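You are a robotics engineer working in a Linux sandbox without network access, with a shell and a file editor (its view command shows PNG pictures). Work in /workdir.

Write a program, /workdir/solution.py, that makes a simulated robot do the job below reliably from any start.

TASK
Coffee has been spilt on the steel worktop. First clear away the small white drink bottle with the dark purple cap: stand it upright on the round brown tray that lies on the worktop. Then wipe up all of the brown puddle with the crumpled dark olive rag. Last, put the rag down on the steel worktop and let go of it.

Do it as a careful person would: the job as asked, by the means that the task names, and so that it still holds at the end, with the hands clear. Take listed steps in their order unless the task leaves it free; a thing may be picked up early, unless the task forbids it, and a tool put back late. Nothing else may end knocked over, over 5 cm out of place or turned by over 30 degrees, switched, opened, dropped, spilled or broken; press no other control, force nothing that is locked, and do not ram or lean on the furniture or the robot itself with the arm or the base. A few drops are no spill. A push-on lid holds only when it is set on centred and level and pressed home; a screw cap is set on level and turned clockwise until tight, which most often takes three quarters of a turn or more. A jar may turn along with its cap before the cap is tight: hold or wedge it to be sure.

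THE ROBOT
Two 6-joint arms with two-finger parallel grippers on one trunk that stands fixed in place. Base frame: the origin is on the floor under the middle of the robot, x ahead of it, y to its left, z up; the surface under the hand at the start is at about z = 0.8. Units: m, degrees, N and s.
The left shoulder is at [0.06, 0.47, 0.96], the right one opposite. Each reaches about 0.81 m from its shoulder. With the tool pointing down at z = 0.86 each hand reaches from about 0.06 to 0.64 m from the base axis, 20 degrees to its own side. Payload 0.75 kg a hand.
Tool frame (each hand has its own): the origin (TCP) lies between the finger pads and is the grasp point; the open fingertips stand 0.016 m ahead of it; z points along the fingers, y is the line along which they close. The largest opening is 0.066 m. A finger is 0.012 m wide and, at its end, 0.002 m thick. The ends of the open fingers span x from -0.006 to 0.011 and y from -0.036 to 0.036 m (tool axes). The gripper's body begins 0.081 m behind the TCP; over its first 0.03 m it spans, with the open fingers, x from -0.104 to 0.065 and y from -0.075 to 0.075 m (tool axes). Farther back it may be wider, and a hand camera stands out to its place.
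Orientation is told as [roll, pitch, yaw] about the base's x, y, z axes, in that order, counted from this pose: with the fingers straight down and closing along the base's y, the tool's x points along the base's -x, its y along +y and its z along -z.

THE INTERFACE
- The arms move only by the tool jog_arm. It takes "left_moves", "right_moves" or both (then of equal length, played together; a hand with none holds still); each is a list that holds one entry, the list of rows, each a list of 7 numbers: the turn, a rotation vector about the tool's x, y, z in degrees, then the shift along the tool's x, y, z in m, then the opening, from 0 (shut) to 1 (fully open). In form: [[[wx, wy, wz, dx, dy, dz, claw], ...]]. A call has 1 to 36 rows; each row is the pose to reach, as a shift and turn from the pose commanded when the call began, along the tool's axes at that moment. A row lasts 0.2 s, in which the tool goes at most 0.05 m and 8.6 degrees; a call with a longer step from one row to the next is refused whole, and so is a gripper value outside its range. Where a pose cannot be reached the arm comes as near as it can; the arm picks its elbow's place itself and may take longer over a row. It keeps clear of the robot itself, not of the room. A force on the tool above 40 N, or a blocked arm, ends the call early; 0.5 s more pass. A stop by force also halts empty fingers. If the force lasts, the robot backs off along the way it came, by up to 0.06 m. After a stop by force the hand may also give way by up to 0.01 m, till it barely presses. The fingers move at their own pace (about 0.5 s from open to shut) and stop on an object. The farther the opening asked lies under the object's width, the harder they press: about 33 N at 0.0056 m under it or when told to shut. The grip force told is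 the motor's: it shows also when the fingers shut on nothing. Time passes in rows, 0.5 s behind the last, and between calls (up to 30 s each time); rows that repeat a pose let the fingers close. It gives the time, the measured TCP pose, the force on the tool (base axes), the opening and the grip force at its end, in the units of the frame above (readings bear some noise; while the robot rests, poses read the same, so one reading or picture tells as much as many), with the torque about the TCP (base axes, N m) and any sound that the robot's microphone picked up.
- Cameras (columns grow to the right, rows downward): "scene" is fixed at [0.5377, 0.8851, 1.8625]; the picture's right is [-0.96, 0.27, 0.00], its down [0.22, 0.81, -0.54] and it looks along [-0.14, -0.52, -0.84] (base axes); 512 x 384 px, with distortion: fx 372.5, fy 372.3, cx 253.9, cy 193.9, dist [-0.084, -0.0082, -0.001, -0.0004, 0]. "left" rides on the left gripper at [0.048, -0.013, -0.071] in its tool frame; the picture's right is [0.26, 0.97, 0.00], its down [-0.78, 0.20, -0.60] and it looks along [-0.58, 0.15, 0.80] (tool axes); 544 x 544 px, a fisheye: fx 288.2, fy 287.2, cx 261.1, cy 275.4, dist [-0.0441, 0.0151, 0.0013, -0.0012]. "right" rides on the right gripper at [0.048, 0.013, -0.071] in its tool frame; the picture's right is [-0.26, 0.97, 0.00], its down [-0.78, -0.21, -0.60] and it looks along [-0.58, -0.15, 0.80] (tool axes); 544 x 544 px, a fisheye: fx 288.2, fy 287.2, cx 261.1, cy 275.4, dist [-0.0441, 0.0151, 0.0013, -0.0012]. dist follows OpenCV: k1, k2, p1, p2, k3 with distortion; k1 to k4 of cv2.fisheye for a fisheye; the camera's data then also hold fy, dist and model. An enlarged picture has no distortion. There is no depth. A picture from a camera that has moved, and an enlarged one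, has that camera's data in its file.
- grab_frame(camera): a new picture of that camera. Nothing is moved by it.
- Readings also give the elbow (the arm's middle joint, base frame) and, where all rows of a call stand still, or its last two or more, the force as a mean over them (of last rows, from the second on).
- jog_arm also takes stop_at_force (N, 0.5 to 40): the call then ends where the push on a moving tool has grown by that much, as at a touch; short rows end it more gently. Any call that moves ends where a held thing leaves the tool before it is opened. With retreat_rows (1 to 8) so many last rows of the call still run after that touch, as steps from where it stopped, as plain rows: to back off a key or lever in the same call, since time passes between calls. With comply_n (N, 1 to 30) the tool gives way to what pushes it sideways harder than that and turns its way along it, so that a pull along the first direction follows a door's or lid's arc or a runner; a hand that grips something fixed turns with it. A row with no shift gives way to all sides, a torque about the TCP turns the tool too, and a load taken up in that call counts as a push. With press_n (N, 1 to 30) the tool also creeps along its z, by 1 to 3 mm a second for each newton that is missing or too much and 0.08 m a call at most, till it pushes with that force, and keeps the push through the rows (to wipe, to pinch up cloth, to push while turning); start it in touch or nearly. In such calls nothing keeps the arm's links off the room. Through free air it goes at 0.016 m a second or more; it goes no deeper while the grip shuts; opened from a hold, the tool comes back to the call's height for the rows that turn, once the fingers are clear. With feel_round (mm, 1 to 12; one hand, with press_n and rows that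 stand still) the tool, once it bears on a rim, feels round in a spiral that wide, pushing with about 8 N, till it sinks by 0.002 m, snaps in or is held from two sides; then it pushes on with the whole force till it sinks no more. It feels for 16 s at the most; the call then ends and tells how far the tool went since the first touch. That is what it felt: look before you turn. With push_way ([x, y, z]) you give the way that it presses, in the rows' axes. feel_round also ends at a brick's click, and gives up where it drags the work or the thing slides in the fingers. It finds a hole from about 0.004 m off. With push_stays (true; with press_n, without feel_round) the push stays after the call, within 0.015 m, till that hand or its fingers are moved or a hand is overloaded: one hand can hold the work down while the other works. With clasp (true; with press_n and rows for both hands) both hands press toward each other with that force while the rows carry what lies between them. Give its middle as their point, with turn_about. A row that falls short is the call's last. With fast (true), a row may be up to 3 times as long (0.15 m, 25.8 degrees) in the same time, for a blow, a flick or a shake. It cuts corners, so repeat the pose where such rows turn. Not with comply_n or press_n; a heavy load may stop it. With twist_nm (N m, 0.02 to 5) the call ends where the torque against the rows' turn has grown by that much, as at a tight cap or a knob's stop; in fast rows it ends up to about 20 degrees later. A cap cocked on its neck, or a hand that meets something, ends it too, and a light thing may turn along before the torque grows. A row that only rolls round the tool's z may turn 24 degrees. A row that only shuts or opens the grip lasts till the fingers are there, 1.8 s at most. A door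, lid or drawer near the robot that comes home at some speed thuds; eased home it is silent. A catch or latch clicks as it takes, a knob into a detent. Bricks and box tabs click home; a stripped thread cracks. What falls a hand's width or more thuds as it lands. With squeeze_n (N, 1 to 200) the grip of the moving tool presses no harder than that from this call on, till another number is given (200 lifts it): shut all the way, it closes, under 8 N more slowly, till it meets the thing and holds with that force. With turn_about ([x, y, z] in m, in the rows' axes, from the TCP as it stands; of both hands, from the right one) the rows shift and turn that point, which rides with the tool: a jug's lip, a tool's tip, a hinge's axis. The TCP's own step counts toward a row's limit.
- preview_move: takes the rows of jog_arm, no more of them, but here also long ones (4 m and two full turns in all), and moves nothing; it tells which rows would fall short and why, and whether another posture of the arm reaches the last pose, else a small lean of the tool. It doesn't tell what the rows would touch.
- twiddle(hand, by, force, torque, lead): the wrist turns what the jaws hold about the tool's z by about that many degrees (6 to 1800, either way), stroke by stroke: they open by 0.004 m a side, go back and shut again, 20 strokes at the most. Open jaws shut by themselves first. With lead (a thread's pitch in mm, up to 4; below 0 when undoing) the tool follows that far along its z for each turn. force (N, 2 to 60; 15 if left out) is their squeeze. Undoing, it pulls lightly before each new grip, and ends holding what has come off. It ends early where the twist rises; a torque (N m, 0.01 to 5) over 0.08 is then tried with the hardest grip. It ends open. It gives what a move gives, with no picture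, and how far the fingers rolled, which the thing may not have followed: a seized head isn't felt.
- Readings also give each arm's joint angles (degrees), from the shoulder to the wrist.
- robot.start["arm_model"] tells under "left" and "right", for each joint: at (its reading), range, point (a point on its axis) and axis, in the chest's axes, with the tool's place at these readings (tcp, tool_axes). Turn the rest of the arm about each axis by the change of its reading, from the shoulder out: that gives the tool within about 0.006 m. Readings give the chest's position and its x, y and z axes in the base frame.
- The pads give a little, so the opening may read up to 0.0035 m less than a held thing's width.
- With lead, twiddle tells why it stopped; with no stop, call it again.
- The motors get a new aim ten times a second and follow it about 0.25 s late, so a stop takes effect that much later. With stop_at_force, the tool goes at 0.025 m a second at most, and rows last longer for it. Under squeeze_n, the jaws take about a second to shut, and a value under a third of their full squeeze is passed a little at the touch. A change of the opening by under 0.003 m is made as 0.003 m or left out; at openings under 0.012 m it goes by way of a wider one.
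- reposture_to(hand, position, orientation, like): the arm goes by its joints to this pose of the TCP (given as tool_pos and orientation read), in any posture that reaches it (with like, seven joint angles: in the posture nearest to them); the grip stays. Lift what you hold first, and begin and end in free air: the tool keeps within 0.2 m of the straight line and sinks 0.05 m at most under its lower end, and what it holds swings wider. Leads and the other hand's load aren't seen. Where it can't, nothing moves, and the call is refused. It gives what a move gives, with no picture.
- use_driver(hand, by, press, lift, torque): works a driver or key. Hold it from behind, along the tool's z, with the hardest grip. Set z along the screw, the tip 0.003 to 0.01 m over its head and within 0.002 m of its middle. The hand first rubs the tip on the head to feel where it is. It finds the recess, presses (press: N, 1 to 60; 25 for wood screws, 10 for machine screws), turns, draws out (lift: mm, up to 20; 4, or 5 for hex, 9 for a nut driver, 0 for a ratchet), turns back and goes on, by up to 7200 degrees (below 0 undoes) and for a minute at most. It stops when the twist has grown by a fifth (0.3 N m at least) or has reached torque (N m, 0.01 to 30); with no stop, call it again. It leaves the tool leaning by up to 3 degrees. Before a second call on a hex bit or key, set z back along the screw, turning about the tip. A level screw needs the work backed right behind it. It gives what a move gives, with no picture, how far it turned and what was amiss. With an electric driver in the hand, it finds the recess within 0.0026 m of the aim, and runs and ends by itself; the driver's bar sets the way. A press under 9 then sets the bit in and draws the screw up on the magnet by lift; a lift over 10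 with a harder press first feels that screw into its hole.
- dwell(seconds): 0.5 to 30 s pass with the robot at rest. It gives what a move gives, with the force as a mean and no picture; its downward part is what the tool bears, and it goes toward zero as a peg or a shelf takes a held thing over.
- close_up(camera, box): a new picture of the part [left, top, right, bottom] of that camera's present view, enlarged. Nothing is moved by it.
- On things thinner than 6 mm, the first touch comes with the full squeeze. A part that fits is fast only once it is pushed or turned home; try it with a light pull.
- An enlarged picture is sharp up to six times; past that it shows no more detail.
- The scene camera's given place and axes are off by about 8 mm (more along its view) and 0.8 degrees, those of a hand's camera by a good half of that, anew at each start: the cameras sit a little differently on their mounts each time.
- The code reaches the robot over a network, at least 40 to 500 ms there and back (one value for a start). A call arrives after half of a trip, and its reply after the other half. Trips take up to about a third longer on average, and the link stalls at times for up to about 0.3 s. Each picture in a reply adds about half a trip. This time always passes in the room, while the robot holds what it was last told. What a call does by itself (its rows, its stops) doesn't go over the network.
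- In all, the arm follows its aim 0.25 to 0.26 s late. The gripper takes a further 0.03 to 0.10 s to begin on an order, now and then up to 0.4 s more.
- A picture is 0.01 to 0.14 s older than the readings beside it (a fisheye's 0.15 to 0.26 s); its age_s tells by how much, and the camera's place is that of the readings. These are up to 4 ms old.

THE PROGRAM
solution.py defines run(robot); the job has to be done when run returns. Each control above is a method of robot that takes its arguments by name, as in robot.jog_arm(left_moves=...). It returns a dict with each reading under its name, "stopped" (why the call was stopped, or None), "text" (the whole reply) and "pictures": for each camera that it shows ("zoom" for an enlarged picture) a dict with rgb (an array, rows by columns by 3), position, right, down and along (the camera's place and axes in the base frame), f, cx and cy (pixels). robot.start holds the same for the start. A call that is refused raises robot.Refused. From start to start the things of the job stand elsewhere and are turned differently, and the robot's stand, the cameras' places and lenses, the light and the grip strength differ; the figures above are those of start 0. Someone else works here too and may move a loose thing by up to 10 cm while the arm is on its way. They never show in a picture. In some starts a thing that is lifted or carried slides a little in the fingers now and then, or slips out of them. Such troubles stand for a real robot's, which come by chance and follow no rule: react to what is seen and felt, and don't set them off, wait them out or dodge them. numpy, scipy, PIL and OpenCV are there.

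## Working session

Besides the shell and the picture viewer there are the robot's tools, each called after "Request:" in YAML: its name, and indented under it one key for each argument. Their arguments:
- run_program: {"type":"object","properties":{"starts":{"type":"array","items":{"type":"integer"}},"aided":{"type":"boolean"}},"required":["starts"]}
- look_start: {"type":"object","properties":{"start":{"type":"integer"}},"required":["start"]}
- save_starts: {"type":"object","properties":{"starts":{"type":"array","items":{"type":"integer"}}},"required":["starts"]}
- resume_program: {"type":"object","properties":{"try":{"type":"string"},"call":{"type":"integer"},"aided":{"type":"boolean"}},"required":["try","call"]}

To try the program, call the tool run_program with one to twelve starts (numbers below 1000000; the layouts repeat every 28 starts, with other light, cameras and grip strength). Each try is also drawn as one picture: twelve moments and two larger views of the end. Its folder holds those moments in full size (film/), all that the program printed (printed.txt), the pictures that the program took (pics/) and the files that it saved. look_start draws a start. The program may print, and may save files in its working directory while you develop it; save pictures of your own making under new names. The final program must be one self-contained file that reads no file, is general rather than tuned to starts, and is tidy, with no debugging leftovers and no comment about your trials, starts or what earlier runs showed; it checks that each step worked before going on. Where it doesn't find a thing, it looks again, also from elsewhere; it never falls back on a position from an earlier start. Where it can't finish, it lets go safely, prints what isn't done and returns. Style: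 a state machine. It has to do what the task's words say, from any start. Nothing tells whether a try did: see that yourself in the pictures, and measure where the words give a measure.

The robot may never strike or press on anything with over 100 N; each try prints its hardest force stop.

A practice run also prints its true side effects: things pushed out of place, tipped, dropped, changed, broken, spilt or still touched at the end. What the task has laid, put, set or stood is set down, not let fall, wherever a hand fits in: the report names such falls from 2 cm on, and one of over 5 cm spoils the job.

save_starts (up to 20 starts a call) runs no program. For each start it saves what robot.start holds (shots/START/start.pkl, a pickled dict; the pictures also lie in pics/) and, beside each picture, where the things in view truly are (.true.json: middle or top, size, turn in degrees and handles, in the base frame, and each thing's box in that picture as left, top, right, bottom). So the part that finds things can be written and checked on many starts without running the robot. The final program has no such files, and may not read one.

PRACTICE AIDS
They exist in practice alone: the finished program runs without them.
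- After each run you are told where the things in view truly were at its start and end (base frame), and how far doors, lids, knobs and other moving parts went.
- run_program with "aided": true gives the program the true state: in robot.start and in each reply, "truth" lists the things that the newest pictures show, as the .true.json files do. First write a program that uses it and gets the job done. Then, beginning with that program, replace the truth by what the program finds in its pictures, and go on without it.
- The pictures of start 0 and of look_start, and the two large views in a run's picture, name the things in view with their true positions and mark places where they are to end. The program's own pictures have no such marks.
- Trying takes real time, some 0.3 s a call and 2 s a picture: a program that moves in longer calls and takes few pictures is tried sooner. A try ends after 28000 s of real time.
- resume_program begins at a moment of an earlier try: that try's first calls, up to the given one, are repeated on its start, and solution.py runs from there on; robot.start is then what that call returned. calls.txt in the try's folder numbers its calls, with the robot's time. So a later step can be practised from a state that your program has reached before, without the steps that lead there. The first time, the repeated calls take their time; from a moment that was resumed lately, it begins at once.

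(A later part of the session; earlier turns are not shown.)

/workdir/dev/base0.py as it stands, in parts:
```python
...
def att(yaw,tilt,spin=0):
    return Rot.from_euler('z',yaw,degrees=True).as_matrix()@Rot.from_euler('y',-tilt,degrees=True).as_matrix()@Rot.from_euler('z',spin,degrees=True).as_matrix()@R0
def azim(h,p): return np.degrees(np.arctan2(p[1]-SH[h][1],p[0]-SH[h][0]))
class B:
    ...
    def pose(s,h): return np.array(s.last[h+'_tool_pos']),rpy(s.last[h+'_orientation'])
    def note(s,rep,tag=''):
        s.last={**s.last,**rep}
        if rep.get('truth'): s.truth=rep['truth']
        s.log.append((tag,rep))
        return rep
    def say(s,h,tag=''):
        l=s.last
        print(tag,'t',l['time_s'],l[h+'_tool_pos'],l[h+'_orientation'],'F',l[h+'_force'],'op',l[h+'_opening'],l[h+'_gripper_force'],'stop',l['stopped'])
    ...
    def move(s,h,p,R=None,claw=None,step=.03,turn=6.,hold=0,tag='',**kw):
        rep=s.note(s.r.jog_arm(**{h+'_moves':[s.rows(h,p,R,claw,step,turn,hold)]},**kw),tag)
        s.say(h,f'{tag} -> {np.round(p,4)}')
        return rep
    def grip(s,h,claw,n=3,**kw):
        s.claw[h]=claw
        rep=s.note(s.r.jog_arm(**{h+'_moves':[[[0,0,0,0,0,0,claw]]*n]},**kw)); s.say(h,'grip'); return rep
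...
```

```bash
cd /workdir; head -24 runs/004_start0/printed.txt; ls runs/004_start0; cat > dev/mont.py <<'E'
import cv2,numpy as np,glob,sys,os
def mont(fs,out,cols=4,size=460,gamma=1.0):
    ims=[]
    for f in fs:
        im=cv2.imread(f); s=size/max(im.shape[:2]); im=cv2.resize(im,None,fx=s,fy=s,interpolation=cv2.INTER_AREA if s<1 else cv2.INTER_CUBIC)
        if gamma!=1: im=(255*(im/255.)**gamma).astype(np.uint8)
        ims.append((im,f))
    H=max(i.shape[0] for i,_ in ims); W=max(i.shape[1] for i,_ in ims)
    rows=(len(ims)+cols-1)//cols
    M=np.zeros((rows*H,cols*W,3),np.uint8)
    for k,(im,f) in enumerate(ims):
        cv2.putText(im,os.path.basename(f)[:-4],(3,14),0,0.5,(0,255,0),1)
        M[k//cols*H:k//cols*H+im.shape[0],k%cols*W:k%cols*W+im.shape[1]]=im
    cv2.imwrite(out,M)
if __name__=='__main__':
    cols=int(sys.argv[1]); size=int(sys.argv[2]); mont(sys.argv[3:],'/workdir/tmp/a.png',cols,size,float(os.environ.get('G',1)))
E
python3 dev/mont.py 5 380 $(ls runs/004_start0/pics/*left.png | tail -n +2)
```

```text
 -> [0.3626 0.0104 1.0739] t 3.2 [0.3622, 0.0076, 1.0619] [0.4, -38.5, -56.6] F [10.3, -17.9, 4.7] op 0.066 0.1 stop None
 -> [0.3626 0.0104 1.0739] t 4.2 [0.3628, 0.0103, 1.0729] [-0.1, -39.9, -56.8] F [6.5, -13.2, 2.4] op 0.066 0.0 stop None
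   truth [('yoghurt drink bottle', [0.405, -0.054, 0.893], 0)]
 -> [ 0.3838 -0.0218  1.028 ] t 5.7 [0.3808, -0.0166, 1.0446] [0.0, -41.1, -56.9] F [-9.7, 13.3, -3.7] op 0.066 0.0 stop None
 -> [ 0.3838 -0.0218  1.028 ] t 6.7 [0.3854, -0.022, 1.0285] [-0.1, -40.5, -56.4] F [-8.1, 12.5, -1.7] op 0.066 0.2 stop None
   truth [('yoghurt drink bottle', [0.405, -0.054, 0.893], 0)]
 -> [ 0.3944 -0.0379  1.005 ] t 8.1 [0.3947, -0.0362, 1.0037] [-0.1, -39.6, -56.4] F [-10.6, 15.3, -1.8] op 0.066 0.1 stop None
 -> [ 0.3944 -0.0379  1.005 ] t 9.1 [0.396, -0.0384, 1.0049] [0.2, -39.9, -56.8] F [-10.5, 15.6, -2.8] op 0.066 0.0 stop None
   truth [('yoghurt drink bottle', [0.405, -0.054, 0.893], 0)]
 -> [ 0.405 -0.054  0.982] t 10.5 [0.4046, -0.0532, 0.982] [-0.1, -40.0, -56.6] F [-10.4, 16.3, -2.0] op 0.066 0.2 stop None
 -> [ 0.405 -0.054  0.982] t 11.5 [0.4061, -0.0559, 0.9828] [-0.2, -40.4, -56.6] F [-8.6, 15.8, -1.8] op 0.066 0.0 stop None
   truth [('yoghurt drink bottle', [0.405, -0.054, 0.893], 0)]
grip t 13.9 [0.4063, -0.0563, 0.9829] [-0.2, -40.5, -56.5] F [-6.7, 12.4, 0.4] op 0.0377 32.8 stop None
   truth [('yoghurt drink bottle', [0.401, -0.057, 0.895], 3)]
up t 15.3 [0.4057, -0.0558, 0.9835] [-0.2, -39.9, -56.5] F [-12.4, 20.5, -7.8] op 0.0377 32.5 stop None
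up t 16.5 [0.4053, -0.0559, 0.9879] [-0.3, -39.5, -56.4] F [-11.1, 18.0, -8.9] op 0.0377 32.8 stop None
up t 17.5 [0.4051, -0.0561, 0.9923] [-0.3, -39.2, -56.4] F [-9.9, 15.9, -10.0] op 0.0377 32.9 stop None
up t 18.5 [0.4053, -0.0562, 0.9974] [-0.3, -39.0, -56.4] F [-7.6, 13.2, -10.3] op 0.0377 32.6 stop None
up t 19.5 [0.405, -0.0565, 1.003] [-0.2, -38.7, -56.4] F [-7.8, 12.4, -10.3] op 0.0377 33.4 stop None
up t 20.5 [0.4053, -0.0567, 1.0096] [-0.3, -38.6, -56.4] F [-6.6, 12.2, -11.1] op 0.0377 33.0 stop None
up t 21.6 [0.4055, -0.0572, 1.0184] [-0.3, -38.6, -56.4] F [-7.1, 9.3, -10.3] op 0.0377 32.5 stop None
up t 22.6 [0.4052, -0.0573, 1.024] [-0.3, -38.5, -56.4] F [-6.8, 10.4, -12.0] op 0.0377 33.1 stop None
   truth [('yoghurt drink bottle', [0.398, -0.055, 0.936], 4)]
 -> [0.48  0.18  1.024] t 27.4 [0.4805, 0.1778, 1.022] [-1.3, -39.6, -34.2] F [7.9, -4.8, -6.2] op 0.0377 32.8 stop None
calls.txt
film
film.png
log.pkl
pics
printed.txt
solution.py
```

View /workdir/tmp/a.png

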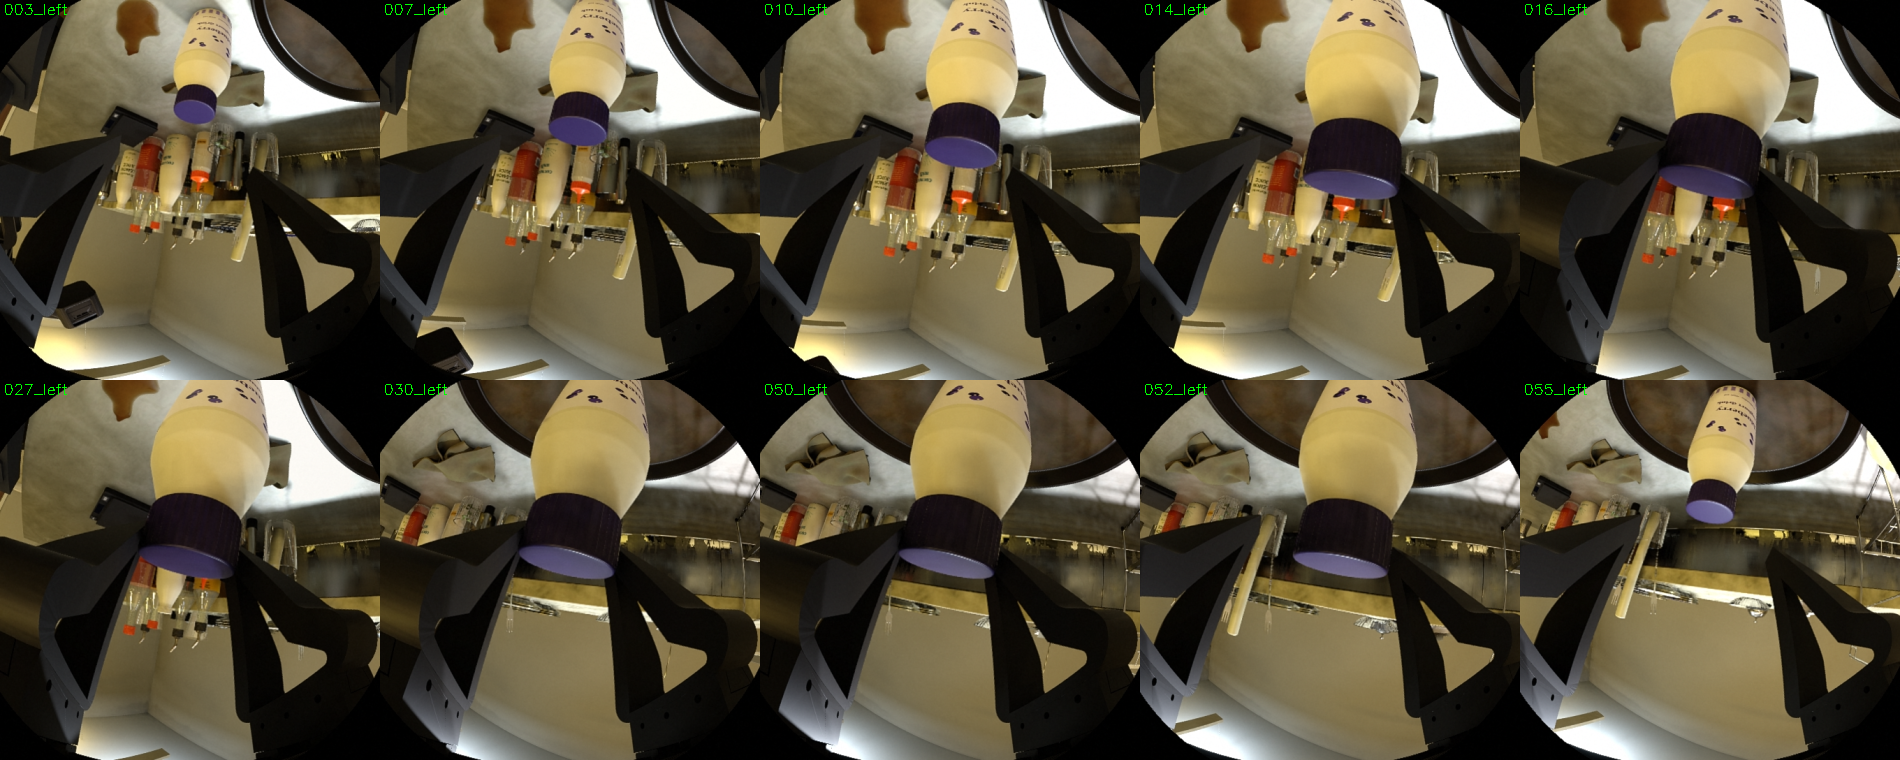

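```bash
cd /workdir; cat > dev/cam0.py <<'E'
class Cam:
    def __init__(s,p):
        s.rgb=p.get('rgb'); s.pos=np.array(p['position'],float); s.R=np.array([p['right'],p['down'],p['along']],float).T
        s.f=np.array([p['f'],p.get('fy',p['f'])]); s.c=np.array([p['cx'],p['cy']]); s.dist=np.array(p.get('dist',np.zeros(5)),float); s.fish=p.get('model')=='fisheye'
    def project(s,P):
        q=(np.asarray(P,float)-s.pos)@s.R
        if s.fish:
            r=np.hypot(q[...,0],q[...,1])+1e-12; th=np.arctan2(r,q[...,2]); k=s.dist; t2=th*th
            d=th*(1+t2*(k[0]+t2*(k[1]+t2*(k[2]+t2*k[3]))))
            uv=q[...,:2]*(d/r)[...,None]; ok=th<1.25
        else:
            z=np.maximum(q[...,2],1e-6); x=q[...,0]/z; y=q[...,1]/z; r2=x*x+y*y; k1,k2,p1,p2,k3=s.dist
            g=1+r2*(k1+r2*(k2+r2*k3))
            uv=np.stack([x*g+2*p1*x*y+p2*(r2+2*x*x),y*g+p1*(r2+2*y*y)+2*p2*x*y],-1); ok=r2<1.5
        return np.where(ok[...,None],uv*s.f+s.c,-1e4)
    def ray(s,uv):
        m=(np.asarray(uv,float)-s.c)/s.f
        if s.fish:
            d=np.linalg.norm(m,axis=-1)+1e-12; th=d.copy(); k=s.dist
            for _ in range(8):
                t2=th*th; th=d/(1+t2*(k[0]+t2*(k[1]+t2*(k[2]+t2*k[3]))))
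            q=np.concatenate([m*(np.sin(th)/d)[...,None],np.cos(th)[...,None]],-1)
        else:
            x,y=m[...,0].copy(),m[...,1].copy(); k1,k2,p1,p2,k3=s.dist
            for _ in range(8):
                r2=x*x+y*y; g=1+r2*(k1+r2*(k2+r2*k3))
                x,y=(m[...,0]-2*p1*x*y-p2*(r2+2*x*x))/g,(m[...,1]-p1*(r2+2*y*y)-2*p2*x*y)/g
            q=np.stack([x,y,np.ones_like(x)],-1); q/=np.linalg.norm(q,axis=-1,keepdims=True)
        return q@s.R.T
    def hit(s,uv,z):
        d=s.ray(uv); return s.pos+d*((z-s.pos[2])/d[...,2])[...,None]
    def ortho(s,x0,x1,y0,y1,res=0.002,z=0.8):
        X,Y=np.meshgrid(np.arange(x1,x0,-res),np.arange(y1,y0,-res),indexing='ij')
        uv=s.project(np.stack([X,Y,np.full_like(X,z)],-1)).astype(np.float32)
        return cv2.remap(s.rgb,uv[...,0],uv[...,1],cv2.INTER_LINEAR)
    def box(s,x0,x1,y0,y1,z=(0.8,0.8)):
        uv=s.project([[x,y,zz] for x in (x0,x1) for y in (y0,y1) for zz in z])
        return [int(max(0,uv[:,0].min())),int(max(0,uv[:,1].min())),int(min(s.rgb.shape[1],uv[:,0].max()+1)),int(min(s.rgb.shape[0],uv[:,1].max()+1))]
E
cat > dev/o1.py <<'E'
import numpy as np,cv2,pickle
exec(open('dev/cam0.py').read())
ims=[]
for i in (0,3,4,6,12,15):
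    s=pickle.load(open(f'shots/{i}/start.pkl','rb'))
    col=[]
    for c in ('scene','right'):
        o=Cam(s['pictures'][c]).ortho(0.2,0.75,-0.35,0.1,0.0015)[...,::-1].copy()
        if c=='scene': o=(255*(o/255.)**0.7).astype(np.uint8)
        for x in np.arange(0.2,0.75,0.1): cv2.line(o,(0,int((0.75-x)/0.0015)),(999,int((0.75-x)/0.0015)),(0,255,0),1)
        for y in np.arange(-0.3,0.1,0.1): cv2.line(o,(int((0.1-y)/0.0015),0),(int((0.1-y)/0.0015),999),(0,255,0),1)
        col.append(o)
    ims.append(np.vstack(col))
cv2.imwrite('tmp/a.png',np.hstack(ims))
E
python3 dev/o1.py
```

```text
(no output)
```

View /workdir/tmp/a.png

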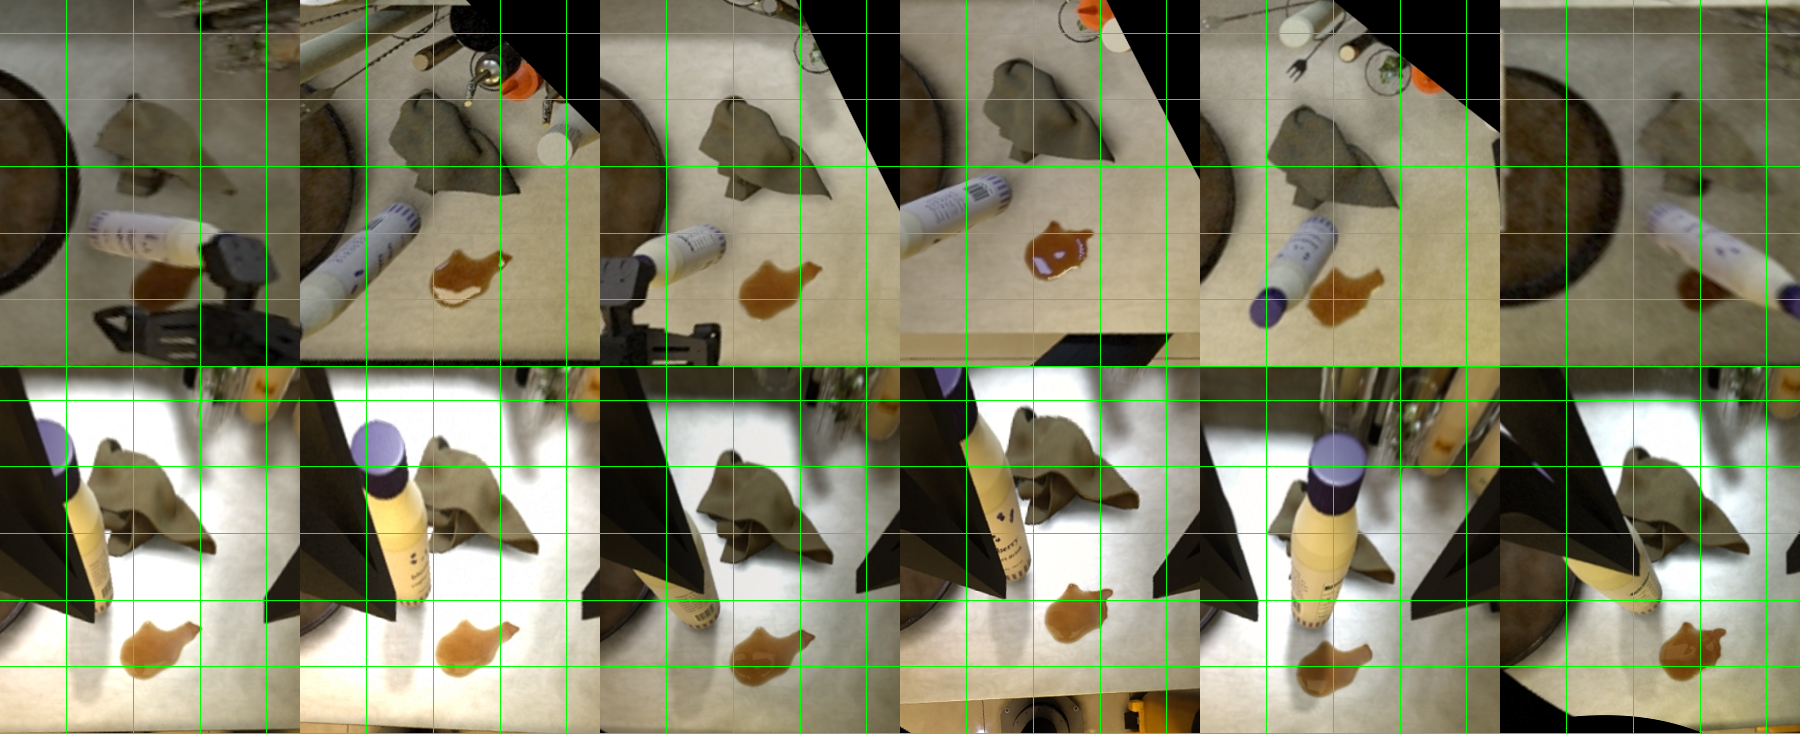

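```bash
cd /workdir; cat > dev/e3.py <<'E'
def run(robot):
    b=B(robot)
    h='right'
    sc=Cam(robot.grab_frame(camera='scene')['pictures']['scene'])
    box=sc.box(0.22,0.62,-0.28,0.02,(0.8,0.9))
    def look():
        rep=b.note(robot.grab_frame(camera=h),'look')
        rep=b.note(robot.close_up(camera='scene',box=box),'zoom'); print('   truth',[x for x in rep['truth'] if 'rag' in x['name']])
    b.move('left',[0.30,0.30,1.1],att(-30,10))
    g=np.array([0.525,-0.11,0.816])
    R=att(azim(h,g),20)
    b.move(h,g-0.2*R[:,2],R); look()
    b.move(h,g-0.06*R[:,2],R); b.move(h,g-0.06*R[:,2],R); look()
    b.move(h,g-0.03*R[:,2],R)
    for k in range(10):
        b.note(robot.jog_arm(right_moves=[[[0,0,0,0,0,0.005,1]]])); b.say(h,'down')
    look()
    b.grip(h,0,5); look()
    p=b.pose(h)[0]
    b.move(h,p+[0,0,0.17],step=0.02); look()
    pickle.dump(b.log,open('log.pkl','wb'))
E
cat dev/base0.py dev/cam0.py dev/e3.py > solution.py
```

```text
(no output)
```

Request:
resume_program:
  try: "004_start0"
  call: 46
  aided: true

```text
start 0: the program ran to its end; ended at 78 s after 28 calls; force stops 0; side effects: rag is still touched; rag was laid on the spill, not wiped over it; picture: runs/005_start0/film.png
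truly, at the start (base frame, m): yoghurt drink bottle middle [0.405, -0.054, 0.893], turned -156.0 degrees; serving tray middle [0.48, 0.18, 0.812], turned -90.0 degrees; wiping rag middle [0.528, -0.125, 0.814], its own corners [[0.463, -0.073, 0.802], [0.552, -0.043, 0.802], [0.533, -0.036, 0.804], [0.459, -0.235, 0.811]], 31% lying open; steel worktop top [0.5, 0.2, 0.8], turned -90.0 degrees; bottle cap middle [0.405, -0.054, 0.98], turned -156.0 degrees; saucer middle [0.521, 0.439, 0.81], turned -90.0 degrees
truly, at the end (base frame, m): yoghurt drink bottle middle [0.48, 0.179, 0.898], turned -134.0 degrees; serving tray middle [0.48, 0.18, 0.812], turned -90.0 degrees; wiping rag middle [0.545, -0.105, 0.915], its own corners [[0.513, -0.06, 0.903], [0.543, -0.043, 0.892], [0.527, -0.049, 0.896], [0.465, -0.127, 0.854]], 19% lying open; steel worktop top [0.5, 0.2, 0.8], turned -90.0 degrees; bar spoon middle [0.736, -0.175, 0.959], turned 132.0 degrees; mint sprig middle [0.673, -0.233, 0.837], turned -90.0 degrees; steel muddler middle [0.719, -0.204, 0.883], turned -90.0 degrees; ribbed glass middle [0.673, -0.233, 0.836], turned -90.0 degrees; bar spoon middle [0.772, -0.106, 0.958], turned -8.0 degrees; bottle cap middle [0.686, -0.303, 0.949], turned -110.0 degrees; long muddler middle [0.772, -0.18, 0.977], turned -90.0 degrees; mixing glass middle [0.766, -0.148, 0.858], turned -90.0 degrees; bottle cap middle [0.48, 0.179, 0.985], turned -134.0 degrees; squeeze bottle middle [0.686, -0.303, 0.869], turned -110.0 degrees; shaker tin middle [0.762, -0.261, 0.869], turned -90.0 degrees; coconut milk bottle middle [0.664, -0.396, 0.919], turned -98.0 degrees
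truly, parts that move: scale power key slides from 0 (shut) to 2 (open) mm: -0 at the start, -0 to -0 on the way, -0 at the end
: 0.843, 'own_corners': [[0.463, -0.073, 0.802], [0.552, -0.043, 0.802], [0.533, -0.036, 0.804], [0.459, -0.235, 0.811]], 'lies_open': 0.31}]
 -> [ 0.5169 -0.1163  0.8442] t 59.7 [0.5146, -0.1194, 0.8436] [0.0, -19.7, 37.9] F [-12.3, -9.0, 3.7] op 0.066 0.0 stop None
down t 60.7 [0.5156, -0.1186, 0.8392] [-0.1, -19.8, 37.9] F [-13.5, -10.0, 2.8] op 0.066 0.0 stop None
down t 61.7 [0.5174, -0.1172, 0.8357] [-0.1, -19.9, 37.9] F [-13.1, -9.4, 4.2] op 0.066 0.0 stop None
down t 62.7 [0.5195, -0.1155, 0.8323] [-0.1, -20.0, 37.9] F [-13.8, -10.7, 5.3] op 0.066 0.0 stop None
down t 63.7 [0.5218, -0.1142, 0.8309] [-0.2, -20.4, 38.0] F [-13.7, -10.2, 7.1] op 0.066 0.1 stop None
down t 64.8 [0.5241, -0.1127, 0.8302] [-0.2, -20.8, 38.0] F [-13.3, -10.5, 10.6] op 0.066 0.0 stop None
down t 65.8 [0.5267, -0.1104, 0.83] [-0.3, -21.4, 38.1] F [-12.9, -8.7, 12.1] op 0.066 0.0 stop None
down t 66.8 [0.5306, -0.1082, 0.8296] [-0.4, -21.9, 38.2] F [-12.7, -8.5, 14.8] op 0.066 0.1 stop None
down t 67.7 [0.5326, -0.1066, 0.8295] [-0.4, -22.4, 38.2] F [-12.2, -9.6, 16.3] op 0.066 0.0 stop None
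down t 68.8 [0.5349, -0.1048, 0.8294] [-0.5, -22.8, 38.3] F [-13.8, -10.4, 19.4] op 0.066 0.1 stop None
down t 69.8 [0.5376, -0.1028, 0.8291] [-0.5, -23.3, 38.4] F [-14.4, -10.6, 22.7] op 0.066 0.1 stop None
   truth [{'name': 'wiping rag', 'centre': [0.55, -0.113, 0.811], 'corners': [[0.633, -0.085, 0.813], [0.555, -0.023, 0.803], [0.48, -0.069, 0.804], [0.482, -0.226, 0.813]], 'top_z': 0.84, 'own_corners': [[0.482, -0.06, 0.802], [0.574, -0.031, 0.802], [0.555, -0.023, 0.803], [0.482, -0.226, 0.813]], 'lies_open': 0.31}]
grip t 73.7 [0.5431, -0.1044, 0.8284] [-0.8, -23.6, 38.3] F [-10.3, -10.5, 17.5] op 0.0125 31.1 stop None
   truth [{'name': 'wiping rag', 'centre': [0.554, -0.112, 0.813], 'corners': [[0.633, -0.072, 0.814], [0.546, -0.035, 0.802], [0.496, -0.227, 0.813], [0.496, -0.227, 0.813]], 'top_z': 0.845, 'own_corners': [[0.525, -0.068, 0.802], [0.565, -0.035, 0.802], [0.546, -0.035, 0.802], [0.496, -0.227, 0.813]], 'lies_open': 0.25}]
 -> [ 0.5431 -0.1044  0.9984] t 77.2 [0.54, -0.1037, 0.9428] [-0.5, -17.7, 38.2] F [-2.8, -2.8, -8.3] op 0.0123 30.5 stop None
   truth [{'name': 'wiping rag', 'centre': [0.545, -0.105, 0.914], 'corners': [[0.611, -0.063, 0.883], [0.543, -0.043, 0.891], [0.466, -0.125, 0.854], [0.536, -0.156, 0.897]], 'top_z': 0.96, 'own_corners': [[0.513, -0.06, 0.903], [0.543, -0.043, 0.891], [0.527, -0.049, 0.896], [0.466, -0.125, 0.854]], 'lies_open': 0.19}]
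```

```bash
cd /workdir; cut -c1-140 runs/005_start0/printed.txt | head -8; G=0.8 python3 dev/mont.py 5 380 $(ls runs/005_start0/pics/*right.png | tail -n 5) $(ls runs/005_start0/pics/*zoom.png)
```

```text
 -> [0.3 0.3 1.1] t 51.8 [0.2996, 0.3018, 1.0966] [0.2, -9.8, -29.8] F [1.8, 0.3, -8.6] op 0.0658 0.1 stop None
 -> [ 0.4709 -0.1519  1.0039] t 54.1 [0.4665, -0.1523, 1.0046] [0.4, -19.4, 37.5] F [-12.4, -9.4, -3.6] op 0.066 0.0 stop None
   truth [{'name': 'wiping rag', 'centre': [0.528, -0.125, 0.814], 'corners': [[0.611, -0.096, 0.813], [0.533, -0.036, 0.804], [0.457, -0.10
 -> [ 0.5088 -0.1226  0.8724] t 56.9 [0.5098, -0.1196, 0.8733] [0.5, -20.1, 37.5] F [-14.4, -10.3, 1.4] op 0.066 0.2 stop None
 -> [ 0.5088 -0.1226  0.8724] t 57.8 [0.5125, -0.1204, 0.8732] [0.1, -20.5, 37.8] F [1.4, 1.1, 2.0] op 0.066 0.1 stop None
   truth [{'name': 'wiping rag', 'centre': [0.528, -0.125, 0.814], 'corners': [[0.611, -0.096, 0.813], [0.533, -0.036, 0.804], [0.457, -0.10
 -> [ 0.5169 -0.1163  0.8442] t 59.7 [0.5146, -0.1194, 0.8436] [0.0, -19.7, 37.9] F [-12.3, -9.0, 3.7] op 0.066 0.0 stop None
down t 60.7 [0.5156, -0.1186, 0.8392] [-0.1, -19.8, 37.9] F [-13.5, -10.0, 2.8] op 0.066 0.0 stop None
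```

View /workdir/tmp/a.png

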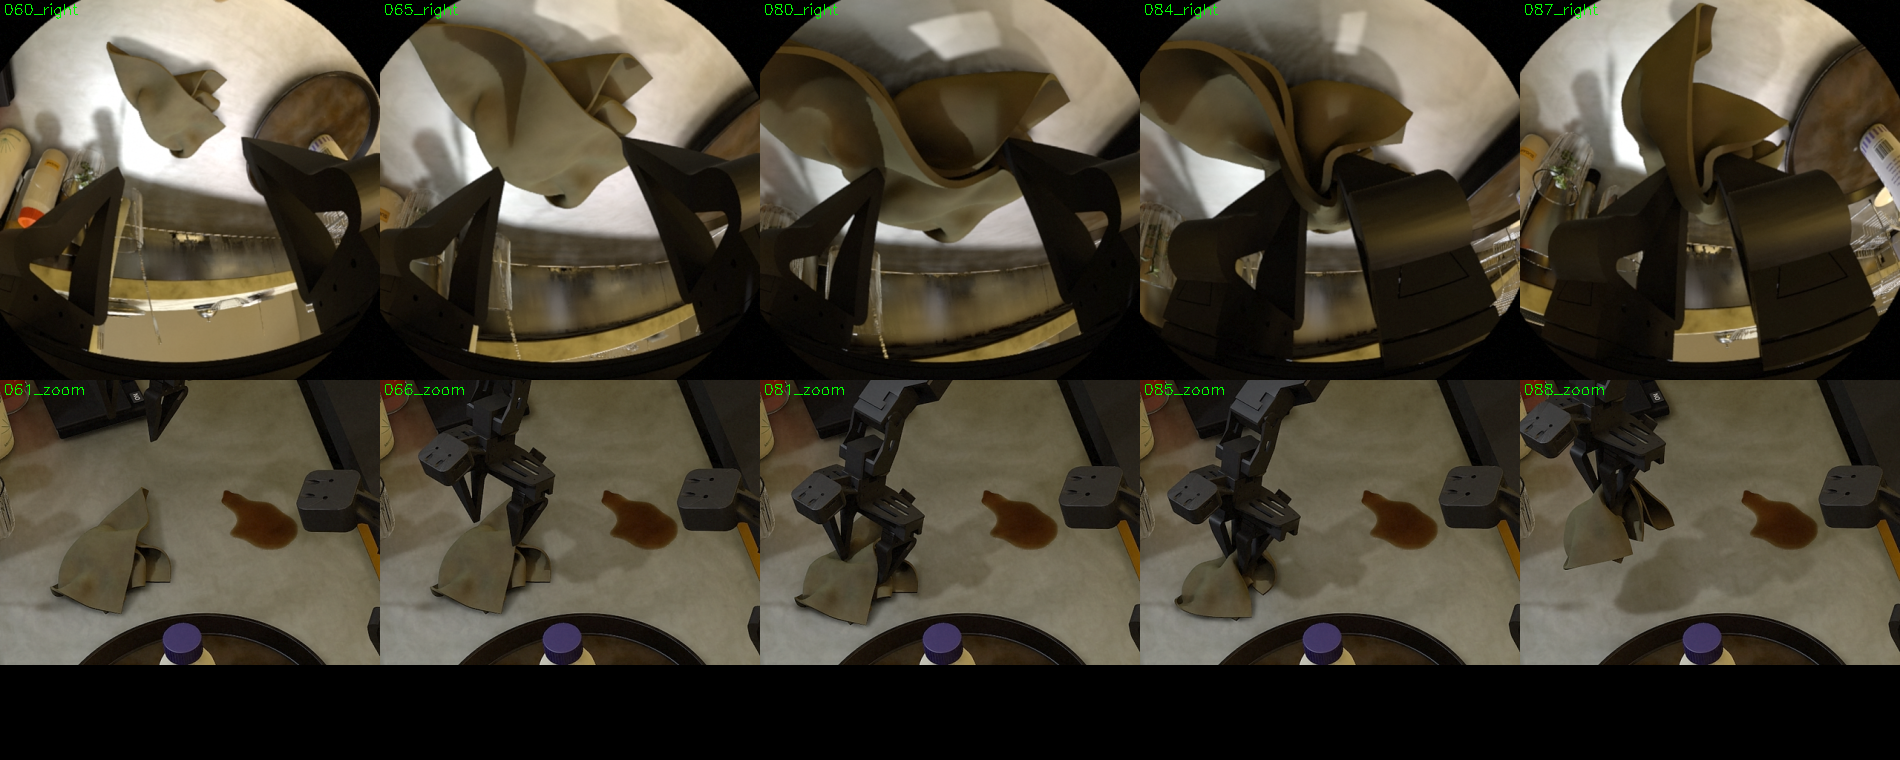

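```bash
cd /workdir; tail -3 runs/005_start0/calls.txt; cat > dev/e4.py <<'E'
def run(robot):
    b=B(robot); b.claw['right']=0
    h='right'
    sc=Cam(robot.grab_frame(camera='scene')['pictures']['scene'])
    box=sc.box(0.2,0.5,-0.30,0.02,(0.8,0.86))
    def look():
        rep=b.note(robot.grab_frame(camera=h),'look')
        rep=b.note(robot.close_up(camera='scene',box=box),'zoom'); print('   truth',[x for x in rep['truth'] if 'rag' in x['name']])
    b.move('left',[0.30,0.45,1.1],att(0,0))
    g=np.array([0.33,-0.27,0.96])
    R=att(azim(h,g),0)
    b.move(h,g,R); look()
    b.move(h,[*g[:2],0.86],R); 
    for k in range(12):
        z=b.pose(h)[0][2]
        b.note(robot.jog_arm(right_moves=[[[0,0,0,0,0,0.005,0]]])); b.say(h,'down')
        if k>2 and z-b.pose(h)[0][2]<0.001: break
    look()
    p=b.pose(h)[0]
    b.move(h,[0.33,-0.14,p[2]],R,step=0.015,press_n=4); look()
    p=b.pose(h)[0]
    b.move(h,[0.33,-0.03,p[2]],R,step=0.015,press_n=4); look()
    pickle.dump(b.log,open('log.pkl','wb'))
E
cat dev/base0.py dev/cam0.py dev/e4.py > solution.py
```

```text
72 77.2 s jog_arm
73 77.5 s grab_frame
74 77.8 s close_up
```

Request:
resume_program:
  try: "005_start0"
  call: 74
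  aided: true

```text
start 0: the program ran to its end; ended at 105 s after 26 calls; force stops 0; side effects: rag is still touched; picture: runs/006_start0/film.png
truly, at the start (base frame, m): yoghurt drink bottle middle [0.405, -0.054, 0.893], turned -156.0 degrees; serving tray middle [0.48, 0.18, 0.812], turned -90.0 degrees; wiping rag middle [0.528, -0.125, 0.814], its own corners [[0.463, -0.073, 0.802], [0.552, -0.043, 0.802], [0.533, -0.036, 0.804], [0.459, -0.235, 0.811]], 31% lying open; steel worktop top [0.5, 0.2, 0.8], turned -90.0 degrees; bottle cap middle [0.405, -0.054, 0.98], turned -156.0 degrees; saucer middle [0.521, 0.439, 0.81], turned -90.0 degrees
truly, at the end (base frame, m): yoghurt drink bottle middle [0.48, 0.179, 0.898], turned -134.0 degrees; serving tray middle [0.48, 0.18, 0.812], turned -90.0 degrees; wiping rag middle [0.337, -0.042, 0.814], its own corners [[0.289, 0.008, 0.802], [0.357, 0.034, 0.802], [0.339, 0.035, 0.802], [0.245, -0.13, 0.813]], 25% lying open; steel worktop top [0.5, 0.2, 0.8], turned -90.0 degrees; bottle cap middle [0.48, 0.179, 0.985], turned -134.0 degrees; saucer middle [0.521, 0.439, 0.81], turned -90.0 degrees; coffee cup middle [0.508, 0.578, 0.834], turned -117.0 degrees; coffee cup middle [0.311, 0.713, 0.834], turned -178.0 degrees; scale power key middle [0.44, -0.413, 0.823], slid to -0.0 (shut 0.0, open 0.002); ribbed glass middle [0.673, -0.233, 0.836], turned -90.0 degrees; mint sprig middle [0.673, -0.233, 0.837], turned -90.0 degrees; steel muddler middle [0.719, -0.204, 0.883], turned -90.0 degrees; bar spoon middle [0.736, -0.175, 0.959], turned 132.0 degrees; squeeze bottle middle [0.686, -0.303, 0.869], turned -110.0 degrees; mixing glass middle [0.766, -0.148, 0.858],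 turned -90.0 degrees; dish rack middle [0.696, 0.634, 0.966], turned -90.0 degrees
truly, parts that move: scale power key slides from 0 (shut) to 2 (open) mm: -0 at the start, -0 to -0 on the way, -0 at the end; scale tare key slides from 0 (shut) to 2 (open) mm: -0 at the start, -0 to -0 on the way, -0 at the end
.5 [0.33, -0.2707, 0.8691] [0.2, -1.1, 36.5] F [2.5, 2.0, 5.7] op 0.0123 29.9 stop None
down t 86.5 [0.3304, -0.2708, 0.8649] [0.2, -0.9, 36.4] F [1.5, 3.1, 6.6] op 0.0123 30.1 stop None
down t 87.5 [0.3301, -0.2712, 0.8599] [0.2, -0.8, 36.4] F [1.4, 1.9, 6.5] op 0.0123 30.1 stop None
down t 88.5 [0.3306, -0.271, 0.8549] [0.2, -0.9, 36.4] F [1.5, 2.0, 5.6] op 0.0123 30.1 stop None
down t 89.4 [0.3308, -0.2707, 0.8501] [0.2, -0.8, 36.4] F [2.2, 2.2, 6.8] op 0.0123 30.0 stop None
down t 90.4 [0.3303, -0.271, 0.8452] [0.2, -0.9, 36.4] F [3.5, 1.6, 6.0] op 0.0123 29.9 stop None
down t 91.4 [0.3302, -0.2709, 0.8405] [0.2, -0.8, 36.4] F [2.6, 1.3, 6.6] op 0.0123 30.3 stop None
down t 92.4 [0.3305, -0.2707, 0.8354] [0.2, -0.9, 36.3] F [1.8, 1.1, 6.3] op 0.0123 29.5 stop None
down t 93.4 [0.3307, -0.2707, 0.8308] [0.2, -0.8, 36.3] F [1.0, 0.8, 6.8] op 0.0123 29.9 stop None
down t 94.4 [0.3314, -0.2702, 0.8275] [0.2, -1.2, 36.3] F [0.1, 0.8, 13.1] op 0.0123 30.4 stop None
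down t 95.4 [0.3325, -0.2691, 0.826] [0.2, -1.6, 36.3] F [0.6, 1.4, 18.4] op 0.0123 29.7 stop None
down t 96.4 [0.3346, -0.2679, 0.825] [0.2, -2.3, 36.3] F [-1.6, -0.8, 26.3] op 0.0123 29.5 stop None
down t 97.4 [0.3362, -0.2665, 0.824] [0.2, -2.9, 36.2] F [-4.0, -1.7, 33.5] op 0.0123 30.1 stop None
   truth [{'name': 'wiping rag', 'centre': [0.337, -0.272, 0.813], 'corners': [[0.416, -0.234, 0.802], [0.343, -0.199, 0.802], [0.238, -0.298, 0.802], [0.314, -0.332, 0.808]], 'top_z': 0.85, 'own_corners': [[0.294, -0.222, 0.803], [0.343, -0.199, 0.802], [0.326, -0.203, 0.802], [0.238, -0.298, 0.802]], 'lies_open': 0.25}]
 -> [ 0.33  -0.14   0.824] t 100.8 [0.3278, -0.1485, 0.8257] [-0.4, 1.2, 36.2] F [-6.2, -11.7, 9.6] op 0.0123 30.5 stop None
   truth [{'name': 'wiping rag', 'centre': [0.332, -0.16, 0.814], 'corners': [[0.418, -0.133, 0.802], [0.353, -0.085, 0.802], [0.239, -0.247, 0.813], [0.239, -0.247, 0.813]], 'top_z': 0.851, 'own_corners': [[0.288, -0.108, 0.802], [0.353, -0.085, 0.802], [0.335, -0.084, 0.802], [0.239, -0.247, 0.813]], 'lies_open': 0.25}]
 -> [ 0.33   -0.03    0.8257] t 104.0 [0.3305, -0.0295, 0.8265] [0.0, 0.4, 36.3] F [-8.1, -16.3, 8.5] op 0.0123 30.4 stop None
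   truth [{'name': 'wiping rag', 'centre': [0.337, -0.042, 0.814], 'corners': [[0.422, -0.013, 0.802], [0.357, 0.034, 0.802], [0.245, -0.131, 0.813], [0.245, -0.131, 0.813]], 'top_z': 0.851, 'own_corners': [[0.289, 0.008, 0.802], [0.357, 0.034, 0.802], [0.339, 0.035, 0.802], [0.245, -0.131, 0.813]], 'lies_open': 0.25}]
```

```bash
cd /workdir; G=0.8 python3 dev/mont.py 4 470 $(ls runs/006_start0/pics/*right.png | tail -n 4) $(ls runs/006_start0/pics/*zoom.png| tail -n 4)
```

```text
(no output)
```

View /workdir/tmp/a.png

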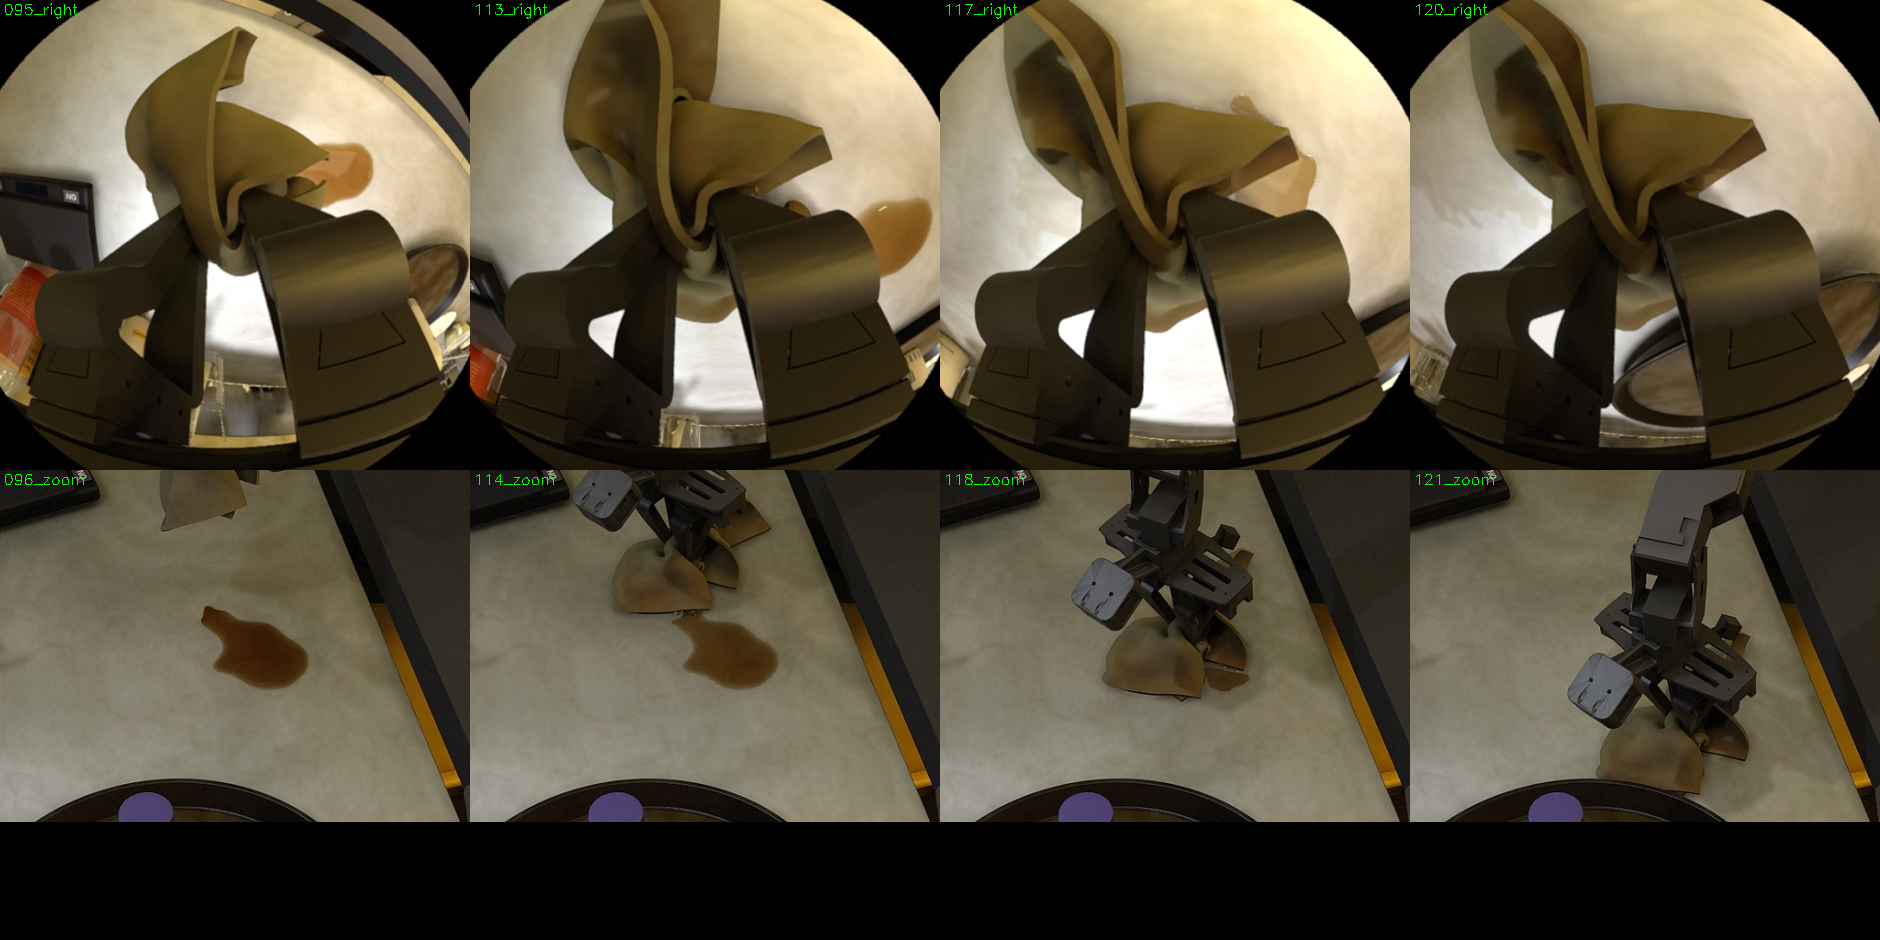

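```bash
cd /workdir; tail -1 runs/006_start0/calls.txt; cat > dev/e5.py <<'E'
def run(robot):
    b=B(robot); b.claw['right']=0
    h='right'
    sc=Cam(robot.grab_frame(camera='scene')['pictures']['scene'])
    box=sc.box(0.22,0.45,-0.28,0.0,(0.8,0.8))
    def inspect():
        p,R=b.pose(h)
        b.move(h,[p[0],p[1],1.0]); b.move(h,[0.33,-0.40,0.98])
        rep=b.note(robot.close_up(camera='scene',box=box),'zoom')
        b.move('left',[0.30,-0.02,1.02],att(-64,10))
        rep=b.note(robot.grab_frame(camera='left'),'look')
        b.move('left',[0.30,0.30,1.1],att(-40,10))
    inspect()
    g=np.array([0.33,-0.22,0.96]); R=att(azim(h,g),0)
    b.move(h,g,R); b.move(h,[*g[:2],0.85],R); b.move(h,[*g[:2],0.825],R,step=0.005)
    for x,y in ((0.29,-0.22),(0.29,-0.07),(0.33,-0.07),(0.33,-0.22),(0.37,-0.22),(0.37,-0.07)):
        p=b.pose(h)[0]
        b.move(h,[x,y,p[2]],R,step=0.015,press_n=4)
    inspect()
    pickle.dump(b.log,open('log.pkl','wb'))
E
cat dev/base0.py dev/cam0.py dev/e5.py > solution.py
```

```text
100 104.7 s close_up
```

Request:
resume_program:
  try: "006_start0"
  call: 100
  aided: true

```text
start 0: the program ran to its end; ended at 149 s after 22 calls; force stops 0; side effects: rag is still touched; picture: runs/007_start0/film.png
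truly, at the start (base frame, m): yoghurt drink bottle middle [0.405, -0.054, 0.893], turned -156.0 degrees; serving tray middle [0.48, 0.18, 0.812], turned -90.0 degrees; wiping rag middle [0.528, -0.125, 0.814], its own corners [[0.463, -0.073, 0.802], [0.552, -0.043, 0.802], [0.533, -0.036, 0.804], [0.459, -0.235, 0.811]], 31% lying open; steel worktop top [0.5, 0.2, 0.8], turned -90.0 degrees; bottle cap middle [0.405, -0.054, 0.98], turned -156.0 degrees; saucer middle [0.521, 0.439, 0.81], turned -90.0 degrees
truly, at the end (base frame, m): yoghurt drink bottle middle [0.48, 0.179, 0.898], turned -134.0 degrees; serving tray middle [0.48, 0.18, 0.812], turned -90.0 degrees; wiping rag middle [0.332, -0.4, 0.958], its own corners [[0.306, -0.354, 0.951], [0.325, -0.346, 0.917], [0.311, -0.356, 0.929], [0.247, -0.421, 0.918]], 18% lying open; steel worktop top [0.5, 0.2, 0.8], turned -90.0 degrees; scale power key middle [0.44, -0.413, 0.823], slid to -0.0 (shut 0.0, open 0.002); bottle cap middle [0.48, 0.179, 0.985], turned -134.0 degrees; scale tare key middle [0.459, -0.547, 0.823], slid to -0.0 (shut 0.0, open 0.002); bar scale middle [0.506, -0.472, 0.815], turned -82.0 degrees; blood orange syrup bottle middle [0.628, -0.49, 0.957], turned 20.0 degrees; bottle cap middle [0.628, -0.49, 1.106], turned 20.0 degrees; bottle cap middle [0.664, -0.396, 1.034], turned -98.0 degrees; coconut milk bottle middle [0.664, -0.396, 0.919], turned -98.0 degrees; bottle cap middle [0.686, -0.303, 0.949], turned -110.0 degrees; squeeze bottle middle [0.686, -0.303, 0.869], turned -110.0 degrees; saucer middle [0.521, 0.439, 0.81], turned -90.0 degrees; mint sprig middle [0.673, -0.233, 0.837], turned -90.0 degrees
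truly, parts that move: scale power key slides from 0 (shut) to 2 (open) mm: -0 at the start, -0 to -0 on the way, -0 at the end; scale tare key slides from 0 (shut) to 2 (open) mm: -0 at the start, -0 to -0 on the way, -0 at the end
 -> [ 0.3305 -0.0288  1.    ] t 107.2 [0.3297, -0.0282, 0.9706] [-1.0, 3.2, 36.4] F [-0.3, -2.3, -7.6] op 0.0123 29.8 stop None
 -> [ 0.33 -0.4   0.98] t 110.6 [0.3298, -0.3959, 0.9836] [0.8, 2.1, 36.6] F [12.5, 3.0, 2.6] op 0.0123 30.3 stop None
 -> [ 0.3  -0.02  1.02] t 115.0 [0.2981, -0.0174, 1.0146] [0.7, -9.3, -63.8] F [-10.1, 21.9, -8.5] op 0.0658 0.1 stop None
 -> [0.3 0.3 1.1] t 118.4 [0.3056, 0.2947, 1.0962] [-0.4, -9.6, -40.6] F [10.1, -8.0, 5.2] op 0.0658 0.1 stop None
 -> [ 0.33 -0.22  0.96] t 120.4 [0.3285, -0.2262, 0.9637] [-0.5, -0.4, 42.4] F [-8.2, -8.2, -2.3] op 0.012 29.8 stop None
 -> [ 0.33 -0.22  0.85] t 122.0 [0.3357, -0.2154, 0.8553] [-0.3, -0.9, 42.6] F [2.4, 1.1, 5.9] op 0.012 29.8 stop None
 -> [ 0.33  -0.22   0.825] t 124.2 [0.3295, -0.2172, 0.827] [0.1, -0.3, 42.9] F [1.1, 1.3, 11.2] op 0.012 29.6 stop None
 -> [ 0.29  -0.22   0.827] t 125.6 [0.2955, -0.2203, 0.8258] [0.1, -0.3, 42.8] F [10.9, 7.1, 7.8] op 0.012 29.8 stop None
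 -> [ 0.29   -0.07    0.8258] t 128.5 [0.2855, -0.0748, 0.8266] [0.0, 0.1, 42.8] F [-6.2, -14.9, 9.7] op 0.0123 29.5 stop None
 -> [ 0.33   -0.07    0.8266] t 129.9 [0.3214, -0.064, 0.8265] [0.3, 0.2, 43.3] F [-11.5, -12.6, 7.8] op 0.0123 29.6 stop None
 -> [ 0.33   -0.22    0.8265] t 132.9 [0.3352, -0.2149, 0.8251] [0.1, 0.2, 42.8] F [7.2, 12.2, 10.0] op 0.0123 30.4 stop None
 -> [ 0.37   -0.22    0.8251] t 134.3 [0.366, -0.2243, 0.8256] [-0.1, -0.1, 42.7] F [-12.2, -6.4, 8.1] op 0.0123 30.1 stop None
 -> [ 0.37   -0.07    0.8256] t 137.3 [0.3772, -0.0764, 0.826] [-0.5, -0.2, 42.3] F [-8.4, -14.8, 8.8] op 0.0123 29.8 stop None
 -> [ 0.3772 -0.0764  1.    ] t 139.3 [0.3748, -0.0735, 0.9698] [-0.8, 3.0, 42.6] F [-0.5, 0.5, -8.6] op 0.0123 30.0 stop None
 -> [ 0.33 -0.4   0.98] t 142.2 [0.3331, -0.3976, 0.9861] [0.4, 1.6, 42.9] F [11.4, 4.3, 3.3] op 0.0123 30.3 stop None
 -> [ 0.3  -0.02  1.02] t 145.6 [0.3011, -0.0162, 1.0239] [0.6, -10.3, -63.8] F [-10.5, 21.7, -9.7] op 0.0658 0.1 stop None
 -> [0.3 0.3 1.1] t 149.0 [0.3039, 0.2931, 1.0961] [-0.3, -9.6, -40.7] F [8.8, -8.3, 6.2] op 0.0658 0.0 stop None
```

```bash
cd /workdir; ls runs/007_start0/pics; G=0.8 python3 dev/mont.py 2 700 $(ls runs/007_start0/pics/*left.png | tail -n 2) $(ls runs/007_start0/pics/*zoom.png| tail -n 2)
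```

```text
123_zoom.json
123_zoom.png
124_scene.json
124_scene.png
127_zoom.json
127_zoom.png
130_left.json
130_left.png
147_zoom.json
147_zoom.png
149_left.json
149_left.png
```

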